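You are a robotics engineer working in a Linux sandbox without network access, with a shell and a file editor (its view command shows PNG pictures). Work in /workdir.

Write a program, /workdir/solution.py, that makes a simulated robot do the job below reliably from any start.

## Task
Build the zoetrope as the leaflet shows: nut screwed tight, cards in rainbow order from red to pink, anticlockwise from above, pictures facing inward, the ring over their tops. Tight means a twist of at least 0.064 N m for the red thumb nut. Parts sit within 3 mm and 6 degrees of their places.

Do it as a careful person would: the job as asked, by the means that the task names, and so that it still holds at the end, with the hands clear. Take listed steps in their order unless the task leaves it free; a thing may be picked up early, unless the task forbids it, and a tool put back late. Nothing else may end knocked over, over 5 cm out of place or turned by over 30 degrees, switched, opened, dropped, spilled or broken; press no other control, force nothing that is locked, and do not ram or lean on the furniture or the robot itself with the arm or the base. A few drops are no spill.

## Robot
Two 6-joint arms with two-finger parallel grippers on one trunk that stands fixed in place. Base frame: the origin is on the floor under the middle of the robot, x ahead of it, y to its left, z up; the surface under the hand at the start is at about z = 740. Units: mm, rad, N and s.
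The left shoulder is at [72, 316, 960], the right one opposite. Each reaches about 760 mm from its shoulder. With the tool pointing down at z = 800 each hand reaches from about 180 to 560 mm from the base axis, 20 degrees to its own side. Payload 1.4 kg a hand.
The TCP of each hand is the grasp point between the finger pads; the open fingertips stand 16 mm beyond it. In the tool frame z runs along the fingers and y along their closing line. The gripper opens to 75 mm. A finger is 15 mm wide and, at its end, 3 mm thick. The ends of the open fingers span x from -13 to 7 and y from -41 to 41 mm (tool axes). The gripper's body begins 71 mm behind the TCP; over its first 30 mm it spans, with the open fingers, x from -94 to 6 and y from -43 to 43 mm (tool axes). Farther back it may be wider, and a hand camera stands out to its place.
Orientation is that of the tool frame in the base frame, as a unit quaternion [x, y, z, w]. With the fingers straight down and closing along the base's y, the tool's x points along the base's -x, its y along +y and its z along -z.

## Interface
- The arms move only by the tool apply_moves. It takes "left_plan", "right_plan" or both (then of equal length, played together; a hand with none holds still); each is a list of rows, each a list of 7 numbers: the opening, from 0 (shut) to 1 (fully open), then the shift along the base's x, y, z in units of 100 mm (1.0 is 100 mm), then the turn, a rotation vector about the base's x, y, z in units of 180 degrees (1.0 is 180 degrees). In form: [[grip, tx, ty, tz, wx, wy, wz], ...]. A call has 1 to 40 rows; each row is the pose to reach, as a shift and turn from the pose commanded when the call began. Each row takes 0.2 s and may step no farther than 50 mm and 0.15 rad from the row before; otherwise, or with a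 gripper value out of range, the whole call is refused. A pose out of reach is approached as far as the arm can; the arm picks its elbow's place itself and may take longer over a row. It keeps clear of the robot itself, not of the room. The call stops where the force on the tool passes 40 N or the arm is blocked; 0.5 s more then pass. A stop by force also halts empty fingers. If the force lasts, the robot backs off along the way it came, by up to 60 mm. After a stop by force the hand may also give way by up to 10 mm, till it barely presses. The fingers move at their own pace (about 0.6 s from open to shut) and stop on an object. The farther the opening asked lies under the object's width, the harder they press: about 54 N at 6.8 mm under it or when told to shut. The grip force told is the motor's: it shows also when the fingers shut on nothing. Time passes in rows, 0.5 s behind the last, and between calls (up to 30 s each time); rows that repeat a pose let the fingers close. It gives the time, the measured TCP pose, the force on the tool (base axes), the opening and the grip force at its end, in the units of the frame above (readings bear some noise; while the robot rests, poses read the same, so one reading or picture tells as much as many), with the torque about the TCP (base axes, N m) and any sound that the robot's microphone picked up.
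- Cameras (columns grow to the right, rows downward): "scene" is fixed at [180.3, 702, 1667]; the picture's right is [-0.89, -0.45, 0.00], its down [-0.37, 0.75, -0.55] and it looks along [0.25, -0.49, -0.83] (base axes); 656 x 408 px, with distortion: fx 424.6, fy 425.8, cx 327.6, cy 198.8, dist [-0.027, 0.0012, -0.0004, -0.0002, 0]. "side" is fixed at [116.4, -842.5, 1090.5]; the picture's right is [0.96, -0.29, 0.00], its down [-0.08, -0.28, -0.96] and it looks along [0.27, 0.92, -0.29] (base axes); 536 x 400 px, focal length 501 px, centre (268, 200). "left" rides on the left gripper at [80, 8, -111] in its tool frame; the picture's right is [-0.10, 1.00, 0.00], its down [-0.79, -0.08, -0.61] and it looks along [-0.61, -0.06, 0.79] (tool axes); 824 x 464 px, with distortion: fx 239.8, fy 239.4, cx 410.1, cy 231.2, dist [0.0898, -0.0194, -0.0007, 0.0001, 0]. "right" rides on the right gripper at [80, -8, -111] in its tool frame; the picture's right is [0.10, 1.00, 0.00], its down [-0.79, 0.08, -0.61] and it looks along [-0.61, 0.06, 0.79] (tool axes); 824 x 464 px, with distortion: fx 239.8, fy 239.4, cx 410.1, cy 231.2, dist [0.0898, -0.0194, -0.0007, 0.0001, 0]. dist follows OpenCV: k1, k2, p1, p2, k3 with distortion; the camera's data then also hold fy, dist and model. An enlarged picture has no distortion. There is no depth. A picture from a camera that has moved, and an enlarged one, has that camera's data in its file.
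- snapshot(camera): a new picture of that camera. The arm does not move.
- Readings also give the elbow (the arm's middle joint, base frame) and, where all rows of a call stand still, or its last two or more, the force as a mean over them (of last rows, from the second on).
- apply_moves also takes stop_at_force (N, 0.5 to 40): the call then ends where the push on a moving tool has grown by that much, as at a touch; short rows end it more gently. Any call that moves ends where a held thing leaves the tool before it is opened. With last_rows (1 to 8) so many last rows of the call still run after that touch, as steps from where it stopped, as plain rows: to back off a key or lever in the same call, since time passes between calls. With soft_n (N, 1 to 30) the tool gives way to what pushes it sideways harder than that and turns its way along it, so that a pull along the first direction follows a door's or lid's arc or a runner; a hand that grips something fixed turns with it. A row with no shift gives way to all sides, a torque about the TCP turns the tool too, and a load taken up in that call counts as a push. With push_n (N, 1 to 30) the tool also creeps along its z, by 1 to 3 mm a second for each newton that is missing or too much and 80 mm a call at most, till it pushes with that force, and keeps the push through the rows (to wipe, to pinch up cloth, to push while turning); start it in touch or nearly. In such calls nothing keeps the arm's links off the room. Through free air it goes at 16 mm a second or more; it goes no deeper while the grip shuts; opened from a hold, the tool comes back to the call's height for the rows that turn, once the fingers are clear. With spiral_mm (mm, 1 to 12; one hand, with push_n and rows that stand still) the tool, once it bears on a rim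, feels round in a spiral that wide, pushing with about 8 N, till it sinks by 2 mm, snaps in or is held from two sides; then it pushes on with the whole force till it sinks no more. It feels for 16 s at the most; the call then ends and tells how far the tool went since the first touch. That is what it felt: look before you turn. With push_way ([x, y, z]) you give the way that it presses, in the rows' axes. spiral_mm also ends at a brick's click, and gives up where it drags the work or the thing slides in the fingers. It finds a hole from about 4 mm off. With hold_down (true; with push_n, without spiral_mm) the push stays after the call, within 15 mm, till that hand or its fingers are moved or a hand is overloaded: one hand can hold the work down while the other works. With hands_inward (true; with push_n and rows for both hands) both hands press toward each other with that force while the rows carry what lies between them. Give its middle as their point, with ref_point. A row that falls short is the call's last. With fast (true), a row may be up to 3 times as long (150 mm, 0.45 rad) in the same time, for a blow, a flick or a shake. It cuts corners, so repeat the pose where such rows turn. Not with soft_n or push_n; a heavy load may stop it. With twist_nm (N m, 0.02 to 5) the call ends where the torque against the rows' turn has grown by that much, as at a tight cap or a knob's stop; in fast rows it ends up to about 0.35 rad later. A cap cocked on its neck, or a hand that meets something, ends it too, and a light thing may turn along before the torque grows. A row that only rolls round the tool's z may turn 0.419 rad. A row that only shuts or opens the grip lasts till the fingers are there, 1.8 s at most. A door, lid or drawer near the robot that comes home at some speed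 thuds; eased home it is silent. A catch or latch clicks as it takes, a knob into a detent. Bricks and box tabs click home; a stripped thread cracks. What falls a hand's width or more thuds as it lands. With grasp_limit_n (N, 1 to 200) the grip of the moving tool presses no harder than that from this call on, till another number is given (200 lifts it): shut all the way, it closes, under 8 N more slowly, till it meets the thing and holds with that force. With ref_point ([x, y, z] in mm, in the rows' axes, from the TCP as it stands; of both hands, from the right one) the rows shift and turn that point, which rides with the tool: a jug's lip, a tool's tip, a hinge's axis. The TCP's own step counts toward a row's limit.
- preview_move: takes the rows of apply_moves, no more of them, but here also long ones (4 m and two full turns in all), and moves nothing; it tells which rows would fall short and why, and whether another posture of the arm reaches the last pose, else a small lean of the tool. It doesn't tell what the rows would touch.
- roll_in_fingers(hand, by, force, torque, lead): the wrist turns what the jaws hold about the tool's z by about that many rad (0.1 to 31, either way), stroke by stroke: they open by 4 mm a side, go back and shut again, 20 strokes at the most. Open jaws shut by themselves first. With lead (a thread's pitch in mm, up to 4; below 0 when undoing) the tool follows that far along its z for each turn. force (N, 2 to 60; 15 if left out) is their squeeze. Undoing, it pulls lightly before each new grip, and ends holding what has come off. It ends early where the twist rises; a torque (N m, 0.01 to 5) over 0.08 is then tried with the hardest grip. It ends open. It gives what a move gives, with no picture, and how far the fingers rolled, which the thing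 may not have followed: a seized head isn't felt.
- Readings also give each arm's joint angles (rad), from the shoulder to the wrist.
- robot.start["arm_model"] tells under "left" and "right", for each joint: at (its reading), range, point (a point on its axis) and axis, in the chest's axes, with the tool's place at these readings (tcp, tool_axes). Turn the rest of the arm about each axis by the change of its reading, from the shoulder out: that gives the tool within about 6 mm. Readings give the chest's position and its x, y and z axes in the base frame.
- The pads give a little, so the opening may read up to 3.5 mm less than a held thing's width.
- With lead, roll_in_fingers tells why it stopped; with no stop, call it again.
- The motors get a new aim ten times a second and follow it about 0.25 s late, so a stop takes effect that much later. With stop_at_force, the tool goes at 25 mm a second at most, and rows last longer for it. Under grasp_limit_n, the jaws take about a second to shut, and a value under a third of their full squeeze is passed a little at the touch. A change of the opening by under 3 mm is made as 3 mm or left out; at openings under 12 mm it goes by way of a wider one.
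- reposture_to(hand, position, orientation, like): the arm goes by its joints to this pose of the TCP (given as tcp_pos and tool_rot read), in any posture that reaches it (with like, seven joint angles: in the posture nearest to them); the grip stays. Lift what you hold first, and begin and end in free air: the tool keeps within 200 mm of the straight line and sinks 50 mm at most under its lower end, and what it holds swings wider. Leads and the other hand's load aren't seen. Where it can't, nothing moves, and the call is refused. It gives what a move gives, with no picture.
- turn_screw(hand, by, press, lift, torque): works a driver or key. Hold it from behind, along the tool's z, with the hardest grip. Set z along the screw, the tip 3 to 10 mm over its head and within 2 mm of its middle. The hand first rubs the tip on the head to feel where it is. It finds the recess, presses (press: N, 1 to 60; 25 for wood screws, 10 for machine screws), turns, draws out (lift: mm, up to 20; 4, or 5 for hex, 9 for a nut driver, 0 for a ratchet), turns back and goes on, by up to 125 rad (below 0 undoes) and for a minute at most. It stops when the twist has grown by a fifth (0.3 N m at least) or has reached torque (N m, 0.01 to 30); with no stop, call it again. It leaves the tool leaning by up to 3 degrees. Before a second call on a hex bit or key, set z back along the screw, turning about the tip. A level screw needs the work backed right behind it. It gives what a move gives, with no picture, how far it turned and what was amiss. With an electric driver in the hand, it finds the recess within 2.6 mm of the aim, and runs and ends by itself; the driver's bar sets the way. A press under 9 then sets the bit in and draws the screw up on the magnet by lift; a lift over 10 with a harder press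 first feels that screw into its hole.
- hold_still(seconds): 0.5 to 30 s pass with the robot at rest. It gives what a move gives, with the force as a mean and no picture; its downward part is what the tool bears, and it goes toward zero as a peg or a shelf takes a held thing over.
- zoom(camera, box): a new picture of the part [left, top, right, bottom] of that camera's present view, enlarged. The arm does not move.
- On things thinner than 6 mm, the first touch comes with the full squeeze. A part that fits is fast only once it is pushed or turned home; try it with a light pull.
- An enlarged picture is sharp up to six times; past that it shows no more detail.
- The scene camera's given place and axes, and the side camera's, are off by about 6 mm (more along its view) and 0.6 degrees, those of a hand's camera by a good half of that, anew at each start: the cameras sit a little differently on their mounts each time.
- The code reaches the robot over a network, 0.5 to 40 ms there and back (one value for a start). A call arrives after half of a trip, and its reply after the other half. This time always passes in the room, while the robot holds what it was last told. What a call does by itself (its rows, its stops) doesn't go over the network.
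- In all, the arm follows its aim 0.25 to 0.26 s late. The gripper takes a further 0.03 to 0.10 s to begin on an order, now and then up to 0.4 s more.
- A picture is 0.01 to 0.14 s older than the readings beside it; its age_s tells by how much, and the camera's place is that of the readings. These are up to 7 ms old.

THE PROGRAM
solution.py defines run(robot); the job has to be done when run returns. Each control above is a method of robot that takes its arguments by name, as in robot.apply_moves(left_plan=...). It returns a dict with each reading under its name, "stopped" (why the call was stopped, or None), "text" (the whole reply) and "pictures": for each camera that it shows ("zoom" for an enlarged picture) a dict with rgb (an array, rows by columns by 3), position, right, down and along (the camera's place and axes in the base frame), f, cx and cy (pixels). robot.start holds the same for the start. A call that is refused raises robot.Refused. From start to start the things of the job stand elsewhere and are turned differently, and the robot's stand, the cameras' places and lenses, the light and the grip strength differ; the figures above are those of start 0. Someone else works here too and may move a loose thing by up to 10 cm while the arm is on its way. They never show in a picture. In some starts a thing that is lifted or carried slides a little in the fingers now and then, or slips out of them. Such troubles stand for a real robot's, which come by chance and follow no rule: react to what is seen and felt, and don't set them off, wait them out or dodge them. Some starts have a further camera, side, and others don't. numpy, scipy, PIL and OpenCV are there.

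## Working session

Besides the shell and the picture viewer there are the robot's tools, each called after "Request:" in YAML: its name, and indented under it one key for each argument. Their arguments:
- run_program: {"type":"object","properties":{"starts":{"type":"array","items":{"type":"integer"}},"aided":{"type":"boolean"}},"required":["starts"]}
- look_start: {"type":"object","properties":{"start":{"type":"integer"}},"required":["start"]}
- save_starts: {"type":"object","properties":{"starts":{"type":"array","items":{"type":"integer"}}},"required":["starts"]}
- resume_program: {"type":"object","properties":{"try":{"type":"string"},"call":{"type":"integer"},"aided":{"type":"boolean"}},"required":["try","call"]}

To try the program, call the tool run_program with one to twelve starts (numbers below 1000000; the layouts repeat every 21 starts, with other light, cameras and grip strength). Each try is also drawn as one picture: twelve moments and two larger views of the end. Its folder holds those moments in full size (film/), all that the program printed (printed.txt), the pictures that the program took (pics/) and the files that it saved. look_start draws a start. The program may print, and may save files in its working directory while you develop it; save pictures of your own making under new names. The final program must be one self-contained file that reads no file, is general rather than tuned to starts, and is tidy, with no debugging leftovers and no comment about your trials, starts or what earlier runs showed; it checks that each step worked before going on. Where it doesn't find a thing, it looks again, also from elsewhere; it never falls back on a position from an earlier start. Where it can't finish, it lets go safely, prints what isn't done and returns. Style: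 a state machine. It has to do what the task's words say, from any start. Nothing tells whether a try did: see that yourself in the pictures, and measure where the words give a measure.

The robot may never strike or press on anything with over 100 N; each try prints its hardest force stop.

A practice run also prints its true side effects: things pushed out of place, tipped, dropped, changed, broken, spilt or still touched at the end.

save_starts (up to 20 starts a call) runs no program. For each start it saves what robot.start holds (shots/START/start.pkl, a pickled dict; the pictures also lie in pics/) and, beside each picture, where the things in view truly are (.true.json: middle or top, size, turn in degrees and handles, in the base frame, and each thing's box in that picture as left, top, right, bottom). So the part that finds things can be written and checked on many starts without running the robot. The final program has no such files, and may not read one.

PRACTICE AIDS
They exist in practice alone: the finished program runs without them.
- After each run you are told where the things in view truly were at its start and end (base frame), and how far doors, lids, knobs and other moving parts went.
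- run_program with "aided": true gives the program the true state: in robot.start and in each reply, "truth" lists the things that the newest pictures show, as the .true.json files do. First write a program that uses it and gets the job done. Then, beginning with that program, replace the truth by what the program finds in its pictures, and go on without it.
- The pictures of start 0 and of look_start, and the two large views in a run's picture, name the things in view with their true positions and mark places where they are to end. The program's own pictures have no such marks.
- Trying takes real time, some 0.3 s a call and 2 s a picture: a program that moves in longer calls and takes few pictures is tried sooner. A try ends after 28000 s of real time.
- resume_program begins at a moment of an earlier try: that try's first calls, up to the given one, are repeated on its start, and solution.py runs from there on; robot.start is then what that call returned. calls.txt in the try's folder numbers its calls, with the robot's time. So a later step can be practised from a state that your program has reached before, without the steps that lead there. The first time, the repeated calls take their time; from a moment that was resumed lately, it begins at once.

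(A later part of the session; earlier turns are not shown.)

Request:
run_program:
  starts: [2,3,4,7,8,9,10,11,17,18]

```text
start 2: the program ran to its end; ended at 958 s after 726 calls; force stops 0; side effects: none; picture: runs/032_start2/film.png
truly, at the start (base frame, mm): spindle stand middle [543.0, 139.0, 797.0], turned -139.0 degrees; brass collar middle [462.0, 300.0, 746.0], turned 103.0 degrees; brass collar middle [326.0, 187.0, 746.0], turned 147.0 degrees; slotted turntable middle [517.0, -122.0, 760.0], turned -99.0 degrees; red picture card middle [316.0, 268.0, 788.0], turned 96.0 degrees; orange picture card middle [585.0, 361.0, 788.0], turned 94.0 degrees; yellow picture card middle [302.0, 400.0, 788.0], turned 96.0 degrees; green picture card middle [576.0, 493.0, 788.0], turned 94.0 degrees; teal picture card middle [590.0, 296.0, 788.0], turned 94.0 degrees; blue picture card middle [294.0, 465.0, 788.0], turned 96.0 degrees; purple picture card middle [581.0, 427.0, 788.0], turned 94.0 degrees; pink picture card middle [309.0, 334.0, 788.0], turned 96.0 degrees; black rim ring middle [397.0, -369.0, 748.0], turned 84.0 degrees; red thumb nut middle [384.0, 130.0, 747.0], turned 161.0 degrees; card rack middle [307.0, 367.0, 749.0], turned -84.0 degrees
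truly, at the end (base frame, mm): spindle stand middle [388.0, 38.0, 797.0], turned -174.0 degrees; brass collar middle [388.0, 39.0, 838.0], turned -148.0 degrees; brass collar middle [388.0, 38.0, 786.0], turned 119.0 degrees; slotted turntable middle [388.0, 38.0, 812.0], turned 75.0 degrees; red picture card middle [355.0, 97.0, 838.0], turned -150.0 degrees; orange picture card middle [324.0, 56.0, 838.0], turned -105.0 degrees; yellow picture card middle [328.0, 4.0, 838.0], turned -60.0 degrees; green picture card middle [370.0, -27.0, 838.0], turned -15.0 degrees; teal picture card middle [422.0, -22.0, 838.0], turned 30.0 degrees; blue picture card middle [453.0, 21.0, 838.0], turned 75.0 degrees; purple picture card middle [446.0, 71.0, 839.0], turned 120.0 degrees; pink picture card middle [407.0, 104.0, 839.0], turned 165.0 degrees; black rim ring middle [382.0, 22.0, 889.0], turned 116.0 degrees; red thumb nut middle [388.0, 38.0, 852.0], turned 55.0 degrees; card rack middle [305.0, 367.0, 749.0], turned -83.0 degrees; rinsing cup middle [525.0, -710.0, 765.0], turned -90.0 degrees
insert_card: the purple card does not go down in its slot
insert_card: the orange card was not where it had been
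fit_ring: the right arm cannot reach along its way
fit_ring: the right arm cannot reach along its way
fit_ring: the ring is out of reach
fit_ring: the ring is out of reach
fit_ring: the ring is out of reach
fit_ring: the ring is out of reach
Not done: the step 'fit_ring' and those after it.

start 3: the program ran to its end; ended at 487 s after 444 calls; force stops 0; side effects: zo collar2 on the floor; zo nut is still touched; picture: runs/032_start3/film.png
truly, at the start (base frame, mm): spindle stand middle [525.0, 26.0, 797.0], turned 99.0 degrees; brass collar middle [683.0, 13.0, 746.0], turned -36.0 degrees; brass collar middle [658.0, 218.0, 746.0], turned -36.0 degrees; slotted turntable middle [470.0, -177.0, 760.0], turned -84.0 degrees; red picture card middle [336.0, 231.0, 788.0], turned 90.0 degrees; orange picture card middle [459.0, 272.0, 788.0], turned 90.0 degrees; yellow picture card middle [337.0, 363.0, 788.0], turned 90.0 degrees; green picture card middle [460.0, 404.0, 788.0], turned 90.0 degrees; teal picture card middle [458.0, 206.0, 788.0], turned 90.0 degrees; blue picture card middle [337.0, 429.0, 788.0], turned 90.0 degrees; purple picture card middle [459.0, 338.0, 788.0], turned 90.0 degrees; pink picture card middle [336.0, 297.0, 788.0], turned 90.0 degrees; black rim ring middle [516.0, -404.0, 748.0], turned -66.0 degrees; red thumb nut middle [560.0, 218.0, 747.0], turned -175.0 degrees; card rack middle [338.0, 330.0, 749.0], turned -90.0 degrees; card rack middle [460.0, 305.0, 749.0], turned -90.0 degrees
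truly, at the end (base frame, mm): spindle stand middle [402.0, 373.0, 817.0], turned 119.0 degrees; brass collar middle [402.0, 372.0, 806.0], turned -17.0 degrees; brass collar middle [830.0, 1136.0, 10.0], turned -58.0 degrees; slotted turntable middle [401.0, 372.0, 846.0], turned -26.0 degrees; red picture card middle [181.0, 74.0, 47.0], turned -13.0 degrees; orange picture card middle [469.0, 271.0, 787.0], turned 88.0 degrees; yellow picture card middle [331.0, 330.0, 789.0], turned 90.0 degrees; green picture card middle [471.0, 403.0, 787.0], turned 88.0 degrees; teal picture card middle [465.0, 205.0, 788.0], turned 88.0 degrees; blue picture card middle [330.0, 423.0, 787.0], turned 90.0 degrees; purple picture card middle [470.0, 337.0, 787.0], turned 88.0 degrees; pink picture card middle [335.0, 290.0, 787.0], turned 90.0 degrees; black rim ring middle [516.0, -404.0, 748.0], turned -66.0 degrees; red thumb nut middle [259.0, 513.0, 974.0], turned 152.0 degrees; card rack middle [332.0, 324.0, 749.0], turned -90.0 degrees; card rack middle [467.0, 304.0, 749.0], turned -92.0 degrees
start_nut: the turntable is not to be seen
start_nut: the turntable is not to be seen
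start_nut: the stand was not where it had been
start_nut: the turntable is not to be seen
start_nut: the turntable is not to be seen
start_nut: the turntable is not to be seen
Not done: the step 'start_nut' and those after it.

start 4: the program ran to its end; ended at 938 s after 612 calls; force stops 10, the hardest at 40 N; side effects: none; picture: runs/032_start4/film.png
truly, at the start (base frame, mm): spindle stand middle [499.0, 79.0, 797.0], turned -165.0 degrees; brass collar middle [412.0, -41.0, 746.0], turned 136.0 degrees; brass collar middle [380.0, 177.0, 746.0], turned -74.0 degrees; slotted turntable middle [650.0, -125.0, 760.0], turned -89.0 degrees; red picture card middle [406.0, 253.0, 788.0], turned 86.0 degrees; orange picture card middle [595.0, 299.0, 788.0], turned 89.0 degrees; yellow picture card middle [416.0, 385.0, 788.0], turned 86.0 degrees; green picture card middle [598.0, 431.0, 788.0], turned 89.0 degrees; teal picture card middle [594.0, 233.0, 788.0], turned 89.0 degrees; blue picture card middle [421.0, 450.0, 788.0], turned 86.0 degrees; purple picture card middle [597.0, 365.0, 788.0], turned 89.0 degrees; pink picture card middle [411.0, 319.0, 788.0], turned 86.0 degrees; black rim ring middle [445.0, -344.0, 748.0], turned 65.0 degrees; red thumb nut middle [515.0, -67.0, 747.0], turned 57.0 degrees; card rack middle [415.0, 352.0, 749.0], turned -94.0 degrees; card rack middle [597.0, 332.0, 749.0], turned -91.0 degrees
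truly, at the end (base frame, mm): spindle stand middle [373.0, 42.0, 797.0], turned 156.0 degrees; brass collar middle [373.0, 42.0, 786.0], turned 139.0 degrees; brass collar middle [373.0, 42.0, 838.0], turned -121.0 degrees; slotted turntable middle [373.0, 43.0, 812.0], turned -86.0 degrees; red picture card middle [406.0, 253.0, 788.0], turned 86.0 degrees; orange picture card middle [547.0, 289.0, 788.0], turned 91.0 degrees; yellow picture card middle [416.0, 385.0, 787.0], turned 86.0 degrees; green picture card middle [547.0, 420.0, 787.0], turned 91.0 degrees; teal picture card middle [549.0, 223.0, 787.0], turned 91.0 degrees; blue picture card middle [306.0, 38.0, 838.0], turned -86.0 degrees; purple picture card middle [548.0, 355.0, 787.0], turned 91.0 degrees; pink picture card middle [409.0, 319.0, 787.0], turned 86.0 degrees; black rim ring middle [445.0, -344.0, 748.0], turned 65.0 degrees; red thumb nut middle [373.0, 42.0, 852.0], turned -154.0 degrees; card rack middle [414.0, 352.0, 749.0], turned -94.0 degrees; card rack middle [547.0, 321.0, 749.0], turned -89.0 degrees
draw_rack: the left arm was stopped: stopped in row 15 (left hand): the force on the tool passed its limit at 40 N (the readings are from after the stop); the commanded p
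draw_rack: the left arm was stopped: stopped in row 15 (left hand): the force on the tool passed its limit at 40 N (the readings are from after the stop); the commanded p
draw_rack: the left arm was stopped: stopped in row 14 (left hand): the force on the tool passed its limit at 40 N (the readings are from after the stop); the commanded p
draw_rack: the left arm was stopped: stopped in row 15 (left hand): the force on the tool passed its limit at 40 N (the readings are from after the stop); the commanded p
draw_rack: the left arm was stopped: stopped in row 15 (left hand): the force on the tool passed its limit at 40 N (the readings are from after the stop); the commanded p
draw_rack: the left arm was stopped: stopped in row 15 (left hand): the force on the tool passed its limit at 40 N (the readings are from after the stop); the commanded p
draw_rack: the left arm was stopped: stopped in row 15 (left hand): the force on the tool passed its limit at 40 N (the readings are from after the stop); the commanded p
draw_rack: the left arm was stopped: stopped in row 14 (left hand): the force on the tool passed its limit at 40 N (the readings are from after the stop); the commanded p
draw_rack: the left arm was stopped: stopped in row 16 (left hand): the force on the tool passed its limit at 40 N (the readings are from after the stop); the commanded p
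draw_rack: the left arm was stopped: stopped in row 14 (left hand): the force on the tool passed its limit at 40 N (the readings are from after the stop); the commanded p
insert_card: the left arm cannot reach along its way
insert_card: the left arm cannot reach along its way
insert_card: the left arm cannot reach along its way
insert_card: the left arm cannot reach along its way
insert_card: the left arm cannot reach along its way
insert_card: the left arm cannot reach along its way
insert_card: the left arm cannot reach along its way
Not done: the step 'insert_card' and those after it.

start 7: the program ran to its end; ended at 726 s after 503 calls; force stops 0; side effects: none; picture: runs/032_start7/film.png
truly, at the start (base frame, mm): spindle stand middle [496.0, 147.0, 797.0], turned -180.0 degrees; brass collar middle [460.0, 301.0, 746.0], turned 131.0 degrees; brass collar middle [632.0, -70.0, 746.0], turned -106.0 degrees; slotted turntable middle [673.0, 116.0, 760.0], turned -173.0 degrees; red picture card middle [405.0, 385.0, 788.0], turned 85.0 degrees; orange picture card middle [580.0, 464.0, 788.0], turned 118.0 degrees; yellow picture card middle [418.0, 516.0, 788.0], turned 85.0 degrees; green picture card middle [519.0, 581.0, 788.0], turned 118.0 degrees; teal picture card middle [610.0, 405.0, 788.0], turned 118.0 degrees; blue picture card middle [424.0, 582.0, 788.0], turned 85.0 degrees; purple picture card middle [549.0, 522.0, 788.0], turned 118.0 degrees; pink picture card middle [412.0, 450.0, 788.0], turned 85.0 degrees; black rim ring middle [473.0, -270.0, 748.0], turned 90.0 degrees; red thumb nut middle [520.0, 38.0, 747.0], turned 53.0 degrees; card rack middle [416.0, 483.0, 749.0], turned -95.0 degrees; card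 rack middle [566.0, 494.0, 749.0], turned -62.0 degrees
truly, at the end (base frame, mm): spindle stand middle [375.0, 92.0, 797.0], turned 144.0 degrees; brass collar middle [375.0, 92.0, 838.0], turned 21.0 degrees; slotted turntable middle [375.0, 92.0, 812.0], turned -90.0 degrees; red picture card middle [369.0, 359.0, 787.0], turned 86.0 degrees; orange picture card middle [537.0, 452.0, 787.0], turned 117.0 degrees; yellow picture card middle [306.0, 92.0, 838.0], turned -90.0 degrees; green picture card middle [326.0, 44.0, 838.0], turned -45.0 degrees; teal picture card middle [374.0, 24.0, 838.0], turned 0.0 degrees; blue picture card middle [423.0, 43.0, 838.0], turned 45.0 degrees; purple picture card middle [443.0, 91.0, 839.0], turned 90.0 degrees; pink picture card middle [376.0, 425.0, 787.0], turned 86.0 degrees; black rim ring middle [473.0, -270.0, 748.0], turned 90.0 degrees; red thumb nut middle [375.0, 92.0, 852.0], turned 27.0 degrees; card rack middle [376.0, 458.0, 749.0], turned -94.0 degrees; card rack middle [525.0, 482.0, 749.0], turned -63.0 degrees; easel head bar middle [555.0, -745.0, 747.0], turned 0.0 degrees
insert_card: the pink card was not where it had been
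insert_card: the pink card was not where it had been
insert_card: the pink card was not where it had been
insert_card: the pink card was not where it had been
insert_card: the pink card was not where it had been
insert_card: the pink card was not where it had been
Not done: the step 'insert_card' and those after it.

start 8: the program ran to its end; ended at 939 s after 945 calls; force stops 0; side effects: zo yellow is still touched; picture: runs/032_start8/film.png
truly, at the start (base frame, mm): spindle stand middle [489.0, 120.0, 797.0], turned 77.0 degrees; brass collar middle [656.0, 23.0, 746.0], turned -11.0 degrees; brass collar middle [359.0, -103.0, 746.0], turned -33.0 degrees; slotted turntable middle [477.0, -68.0, 760.0], turned -93.0 degrees; red picture card middle [386.0, 248.0, 788.0], turned 95.0 degrees; orange picture card middle [586.0, 324.0, 788.0], turned 114.0 degrees; yellow picture card middle [376.0, 379.0, 788.0], turned 95.0 degrees; green picture card middle [533.0, 445.0, 788.0], turned 114.0 degrees; teal picture card middle [612.0, 264.0, 788.0], turned 114.0 degrees; blue picture card middle [370.0, 445.0, 788.0], turned 95.0 degrees; purple picture card middle [559.0, 385.0, 788.0], turned 114.0 degrees; pink picture card middle [381.0, 313.0, 788.0], turned 95.0 degrees; black rim ring middle [468.0, -329.0, 748.0], turned 59.0 degrees; red thumb nut middle [452.0, 236.0, 747.0], turned 98.0 degrees; card rack middle [380.0, 346.0, 749.0], turned -85.0 degrees; card rack middle [574.0, 355.0, 749.0], turned -66.0 degrees
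truly, at the end (base frame, mm): spindle stand middle [372.0, 59.0, 797.0], turned 32.0 degrees; brass collar middle [372.0, 59.0, 838.0], turned -13.0 degrees; brass collar middle [372.0, 59.0, 786.0], turned 34.0 degrees; slotted turntable middle [372.0, 59.0, 812.0], turned -68.0 degrees; red picture card middle [386.0, 248.0, 788.0], turned 96.0 degrees; orange picture card middle [560.0, 321.0, 787.0], turned 112.0 degrees; yellow picture card middle [279.0, 513.0, 945.0], turned -135.0 degrees; green picture card middle [346.0, 122.0, 838.0], turned -158.0 degrees; teal picture card middle [308.0, 86.0, 838.0], turned -113.0 degrees; blue picture card middle [308.0, 34.0, 838.0], turned -68.0 degrees; purple picture card middle [533.0, 381.0, 788.0], turned 112.0 degrees; pink picture card middle [381.0, 313.0, 787.0], turned 96.0 degrees; black rim ring middle [468.0, -329.0, 748.0], turned 59.0 degrees; red thumb nut middle [372.0, 59.0, 852.0], turned 54.0 degrees; card rack middle [377.0, 346.0, 749.0], turned -84.0 degrees; card rack middle [546.0, 351.0, 749.0], turned -68.0 degrees
insert_card: the yellow card does not go into its slot
insert_card: the yellow card does not go into its slot
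insert_card: the yellow card does not go into its slot
insert_card: the yellow card does not go into its slot
insert_card: the yellow card does not go into its slot
insert_card: the yellow card does not go into its slot
Not done: the step 'insert_card' and those after it.

start 9: the program ran to its end; ended at 114 s after 78 calls; force stops 6, the hardest at 52 N; side effects: none; picture: runs/032_start9/film.png
truly, at the start (base frame, mm): spindle stand middle [465.0, 68.0, 797.0], turned -94.0 degrees; brass collar middle [363.0, 47.0, 746.0], turned -36.0 degrees; brass collar middle [537.0, -49.0, 746.0], turned -118.0 degrees; slotted turntable middle [546.0, -172.0, 760.0], turned -104.0 degrees; red picture card middle [403.0, 228.0, 788.0], turned 89.0 degrees; orange picture card middle [578.0, 303.0, 788.0], turned 114.0 degrees; yellow picture card middle [406.0, 360.0, 788.0], turned 89.0 degrees; green picture card middle [525.0, 424.0, 788.0], turned 114.0 degrees; teal picture card middle [605.0, 243.0, 788.0], turned 114.0 degrees; blue picture card middle [407.0, 426.0, 788.0], turned 89.0 degrees; purple picture card middle [552.0, 364.0, 788.0], turned 114.0 degrees; pink picture card middle [404.0, 294.0, 788.0], turned 89.0 degrees; black rim ring middle [470.0, -358.0, 748.0], turned -93.0 degrees; red thumb nut middle [363.0, -156.0, 747.0], turned -171.0 degrees; card rack middle [407.0, 327.0, 749.0], turned -91.0 degrees; card rack middle [567.0, 334.0, 749.0], turned -66.0 degrees
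truly, at the end (base frame, mm): spindle stand middle [428.0, -29.0, 797.0], turned -92.0 degrees; brass collar middle [363.0, 47.0, 746.0], turned -36.0 degrees; brass collar middle [537.0, -49.0, 746.0], turned -118.0 degrees; slotted turntable middle [546.0, -172.0, 760.0], turned -104.0 degrees; red picture card middle [403.0, 228.0, 788.0], turned 89.0 degrees; orange picture card middle [578.0, 303.0, 788.0], turned 114.0 degrees; yellow picture card middle [406.0, 360.0, 788.0], turned 89.0 degrees; green picture card middle [525.0, 424.0, 788.0], turned 114.0 degrees; teal picture card middle [605.0, 243.0, 788.0], turned 114.0 degrees; blue picture card middle [407.0, 426.0, 788.0], turned 89.0 degrees; purple picture card middle [552.0, 364.0, 788.0], turned 114.0 degrees; pink picture card middle [404.0, 294.0, 788.0], turned 89.0 degrees; black rim ring middle [470.0, -358.0, 748.0], turned -93.0 degrees; red thumb nut middle [363.0, -156.0, 747.0], turned -171.0 degrees; card rack middle [407.0, 327.0, 749.0], turned -91.0 degrees; card rack middle [567.0, 334.0, 749.0], turned -66.0 degrees
place_stand: the left arm was stopped: stopped in row 5 (left hand): the force on the tool passed its limit at 44 N (the readings are from after the stop); the commanded 
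place_stand: the left arm was stopped: stopped in row 5 (left hand): the force on the tool passed its limit at 45 N (the readings are from after the stop); the commanded 
place_stand: the left arm was stopped: stopped in row 5 (left hand): the force on the tool passed its limit at 52 N (the readings are from after the stop); the commanded 
place_stand: the left arm was stopped: stopped in row 5 (left hand): the force on the tool passed its limit at 46 N (the readings are from after the stop); the commanded 
place_stand: the left arm was stopped: stopped in row 5 (left hand): the force on the tool passed its limit at 47 N (the readings are from after the stop); the commanded 
place_stand: the left arm was stopped: stopped in row 5 (left hand): the force on the tool passed its limit at 48 N (the readings are from after the stop); the commanded 
Not done: the step 'place_stand' and those after it.

start 10: the program ran to its end; ended at 737 s after 609 calls; force stops 0; side effects: zo green is still touched; picture: runs/032_start10/film.png
truly, at the start (base frame, mm): spindle stand middle [520.0, 128.0, 797.0], turned 21.0 degrees; brass collar middle [599.0, -22.0, 746.0], turned -78.0 degrees; brass collar middle [655.0, -5.0, 746.0], turned 172.0 degrees; slotted turntable middle [459.0, -118.0, 760.0], turned -92.0 degrees; red picture card middle [371.0, 245.0, 788.0], turned 86.0 degrees; orange picture card middle [567.0, 339.0, 788.0], turned 87.0 degrees; yellow picture card middle [382.0, 376.0, 788.0], turned 86.0 degrees; green picture card middle [573.0, 471.0, 788.0], turned 87.0 degrees; teal picture card middle [565.0, 273.0, 788.0], turned 87.0 degrees; blue picture card middle [387.0, 442.0, 788.0], turned 86.0 degrees; purple picture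 card middle [570.0, 405.0, 788.0], turned 87.0 degrees; pink picture card middle [377.0, 311.0, 788.0], turned 86.0 degrees; black rim ring middle [481.0, -353.0, 748.0], turned -174.0 degrees; red thumb nut middle [474.0, 0.0, 747.0], turned -106.0 degrees; card rack middle [381.0, 343.0, 749.0], turned -94.0 degrees; card rack middle [570.0, 372.0, 749.0], turned -93.0 degrees
truly, at the end (base frame, mm): spindle stand middle [379.0, 64.0, 797.0], turned -36.0 degrees; brass collar middle [380.0, 64.0, 786.0], turned -88.0 degrees; brass collar middle [380.0, 65.0, 838.0], turned -23.0 degrees; slotted turntable middle [380.0, 65.0, 812.0], turned 56.0 degrees; red picture card middle [371.0, 245.0, 788.0], turned 86.0 degrees; orange picture card middle [556.0, 335.0, 788.0], turned 89.0 degrees; yellow picture card middle [381.0, 376.0, 787.0], turned 86.0 degrees; green picture card middle [265.0, 508.0, 958.0], turned 47.0 degrees; teal picture card middle [436.0, 27.0, 838.0], turned 56.0 degrees; blue picture card middle [446.0, 78.0, 838.0], turned 101.0 degrees; purple picture card middle [559.0, 400.0, 788.0], turned 89.0 degrees; pink picture card middle [377.0, 311.0, 787.0], turned 86.0 degrees; black rim ring middle [481.0, -353.0, 748.0], turned -174.0 degrees; red thumb nut middle [379.0, 64.0, 852.0], turned -153.0 degrees; card rack middle [379.0, 343.0, 749.0], turned -94.0 degrees; card rack middle [558.0, 367.0, 749.0], turned -91.0 degrees
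insert_card: the green card does not go down in its slot
insert_card: the green card does not go down in its slot
insert_card: the green card does not go down in its slot
insert_card: the green card does not go down in its slot
insert_card: the green card does not go down in its slot
insert_card: the green card does not go down in its slot
Not done: the step 'insert_card' and those after it.

start 11: the program ran to its end; ended at 208 s after 257 calls; force stops 0; side effects: zo stand on the floor; picture: runs/032_start11/film.png
truly, at the start (base frame, mm): spindle stand middle [472.0, 174.0, 797.0], turned -88.0 degrees; brass collar middle [530.0, 41.0, 746.0], turned 34.0 degrees; brass collar middle [585.0, 222.0, 746.0], turned -10.0 degrees; slotted turntable middle [709.0, 27.0, 760.0], turned -10.0 degrees; red picture card middle [460.0, 295.0, 788.0], turned 92.0 degrees; orange picture card middle [699.0, 243.0, 788.0], turned 111.0 degrees; yellow picture card middle [454.0, 427.0, 788.0], turned 92.0 degrees; green picture card middle [651.0, 366.0, 788.0], turned 111.0 degrees; teal picture card middle [722.0, 181.0, 788.0], turned 111.0 degrees; blue picture card middle [451.0, 493.0, 788.0], turned 92.0 degrees; purple picture card middle [675.0, 305.0, 788.0], turned 111.0 degrees; pink picture card middle [457.0, 361.0, 788.0], turned 92.0 degrees; black rim ring middle [510.0, -320.0, 748.0], turned -170.0 degrees; red thumb nut middle [743.0, -104.0, 747.0], turned 170.0 degrees; card rack middle [457.0, 394.0, 749.0], turned -88.0 degrees
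truly, at the end (base frame, mm): spindle stand middle [607.0, 86.0, 57.0], turned -105.0 degrees; brass collar middle [530.0, 41.0, 746.0], turned 34.0 degrees; brass collar middle [585.0, 222.0, 746.0], turned -10.0 degrees; slotted turntable middle [709.0, 27.0, 760.0], turned -10.0 degrees; red picture card middle [460.0, 295.0, 788.0], turned 92.0 degrees; orange picture card middle [699.0, 243.0, 788.0], turned 111.0 degrees; yellow picture card middle [454.0, 427.0, 788.0], turned 92.0 degrees; green picture card middle [651.0, 366.0, 788.0], turned 111.0 degrees; teal picture card middle [722.0, 181.0, 788.0], turned 111.0 degrees; blue picture card middle [451.0, 493.0, 788.0], turned 92.0 degrees; purple picture card middle [675.0, 305.0, 788.0], turned 111.0 degrees; pink picture card middle [457.0, 361.0, 788.0], turned 92.0 degrees; black rim ring middle [510.0, -320.0, 748.0], turned -170.0 degrees; red thumb nut middle [743.0, -104.0, 747.0], turned 170.0 degrees; card rack middle [457.0, 394.0, 749.0], turned -88.0 degrees
place_stand: the stand is not to be seen
place_stand: the stand is not to be seen
place_stand: the stand is not to be seen
place_stand: the stand is not to be seen
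place_stand: the stand is not to be seen
place_stand: the stand is not to be seen
Not done: the step 'place_stand' and those after it.

start 17: the program ran to its end; ended at 412 s after 232 calls; force stops 0; side effects: none; picture: runs/032_start17/film.png
truly, at the start (base frame, mm): spindle stand middle [518.0, 119.0, 797.0], turned -153.0 degrees; brass collar middle [447.0, -5.0, 746.0], turned 65.0 degrees; brass collar middle [649.0, 140.0, 746.0], turned 12.0 degrees; slotted turntable middle [614.0, -61.0, 760.0], turned -90.0 degrees; red picture card middle [451.0, 383.0, 788.0], turned 97.0 degrees; orange picture card middle [665.0, 433.0, 788.0], turned 116.0 degrees; yellow picture card middle [436.0, 514.0, 788.0], turned 97.0 degrees; green picture card middle [608.0, 552.0, 788.0], turned 116.0 degrees; teal picture card middle [693.0, 373.0, 788.0], turned 116.0 degrees; blue picture card middle [428.0, 580.0, 788.0], turned 97.0 degrees; purple picture card middle [636.0, 492.0, 788.0], turned 116.0 degrees; pink picture card middle [443.0, 449.0, 788.0], turned 97.0 degrees; black rim ring middle [536.0, -299.0, 748.0], turned 36.0 degrees; red thumb nut middle [385.0, 22.0, 747.0], turned -151.0 degrees; card rack middle [441.0, 482.0, 749.0], turned -83.0 degrees
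truly, at the end (base frame, mm): spindle stand middle [518.0, 119.0, 797.0], turned -153.0 degrees; brass collar middle [447.0, -5.0, 746.0], turned 65.0 degrees; brass collar middle [649.0, 140.0, 746.0], turned 12.0 degrees; slotted turntable middle [614.0, -61.0, 760.0], turned -90.0 degrees; red picture card middle [451.0, 383.0, 788.0], turned 97.0 degrees; orange picture card middle [665.0, 433.0, 788.0], turned 116.0 degrees; yellow picture card middle [436.0, 514.0, 788.0], turned 97.0 degrees; green picture card middle [608.0, 552.0, 788.0], turned 116.0 degrees; teal picture card middle [693.0, 373.0, 788.0], turned 116.0 degrees; blue picture card middle [428.0, 580.0, 788.0], turned 97.0 degrees; purple picture card middle [636.0, 492.0, 788.0], turned 116.0 degrees; pink picture card middle [443.0, 449.0, 788.0], turned 97.0 degrees; black rim ring middle [536.0, -299.0, 748.0], turned 36.0 degrees; red thumb nut middle [385.0, 22.0, 747.0], turned -151.0 degrees; card rack middle [441.0, 482.0, 749.0], turned -83.0 degrees; easel head bar middle [555.0, -745.0, 747.0], turned 0.0 degrees
survey: the orange card is not clearly seen
survey: the purple card is not clearly seen
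survey: the teal card is not clearly seen
survey: the purple card is not clearly seen
survey: the teal card is not clearly seen
survey: the teal card is not clearly seen
Not done: the step 'survey' and those after it.

start 18: the program ran to its end; ended at 167 s after 86 calls; force stops 0; side effects: none; picture: runs/032_start18/film.png
truly, at the start (base frame, mm): spindle stand middle [677.0, 281.0, 797.0], turned 172.0 degrees; brass collar middle [528.0, 110.0, 746.0], turned -109.0 degrees; brass collar middle [403.0, 158.0, 746.0], turned 50.0 degrees; slotted turntable middle [668.0, 12.0, 760.0], turned -76.0 degrees; red picture card middle [417.0, 328.0, 788.0], turned 72.0 degrees; orange picture card middle [558.0, 403.0, 788.0], turned 88.0 degrees; yellow picture card middle [457.0, 454.0, 788.0], turned 72.0 degrees; green picture card middle [562.0, 535.0, 788.0], turned 88.0 degrees; teal picture card middle [556.0, 337.0, 788.0], turned 88.0 degrees; blue picture card middle [477.0, 517.0, 788.0], turned 72.0 degrees; purple picture card middle [560.0, 469.0, 788.0], turned 88.0 degrees; pink picture card middle [437.0, 391.0, 788.0], turned 72.0 degrees; black rim ring middle [548.0, -216.0, 748.0], turned -55.0 degrees; red thumb nut middle [474.0, -38.0, 747.0], turned -82.0 degrees; card rack middle [448.0, 422.0, 749.0], turned -108.0 degrees; card rack middle [560.0, 436.0, 749.0], turned -92.0 degrees
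truly, at the end (base frame, mm): spindle stand middle [384.0, 62.0, 797.0], turned 136.0 degrees; brass collar middle [528.0, 110.0, 746.0], turned -109.0 degrees; brass collar middle [385.0, 62.0, 786.0], turned 35.0 degrees; slotted turntable middle [668.0, 12.0, 760.0], turned -76.0 degrees; red picture card middle [417.0, 328.0, 788.0], turned 72.0 degrees; orange picture card middle [558.0, 403.0, 788.0], turned 88.0 degrees; yellow picture card middle [457.0, 454.0, 788.0], turned 72.0 degrees; green picture card middle [562.0, 535.0, 788.0], turned 88.0 degrees; teal picture card middle [556.0, 337.0, 788.0], turned 88.0 degrees; blue picture card middle [477.0, 517.0, 788.0], turned 72.0 degrees; purple picture card middle [560.0, 469.0, 788.0], turned 88.0 degrees; pink picture card middle [437.0, 391.0, 788.0], turned 72.0 degrees; black rim ring middle [548.0, -216.0, 748.0], turned -55.0 degrees; red thumb nut middle [474.0, -38.0, 747.0], turned -82.0 degrees; card rack middle [448.0, 422.0, 749.0], turned -108.0 degrees; card rack middle [560.0, 436.0, 749.0], turned -92.0 degrees
mount_turntable: there is no better place for the turntable
mount_turntable: there is no better place for the turntable
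mount_turntable: there is no better place for the turntable
mount_turntable: there is no better place for the turntable
mount_turntable: there is no better place for the turntable
mount_turntable: there is no better place for the turntable
Not done: the step 'mount_turntable' and those after it.
```

```bash
cd /workdir && wc -l src/*.py && ls runs | tail -15
```

```text
   120 src/00_head.py
   317 src/10_arm.py
   246 src/20_picture.py
   149 src/25_shapes.py
   123 src/30_chart.py
   137 src/40_calibration.py
   202 src/50_bench.py
   198 src/55_hands.py
   601 src/60_job.py
  2093 total
030_start6
031_start0
031_start1
031_start5
031_start6
032_start10
032_start11
032_start17
032_start18
032_start2
032_start3
032_start4
032_start7
032_start8
032_start9
```

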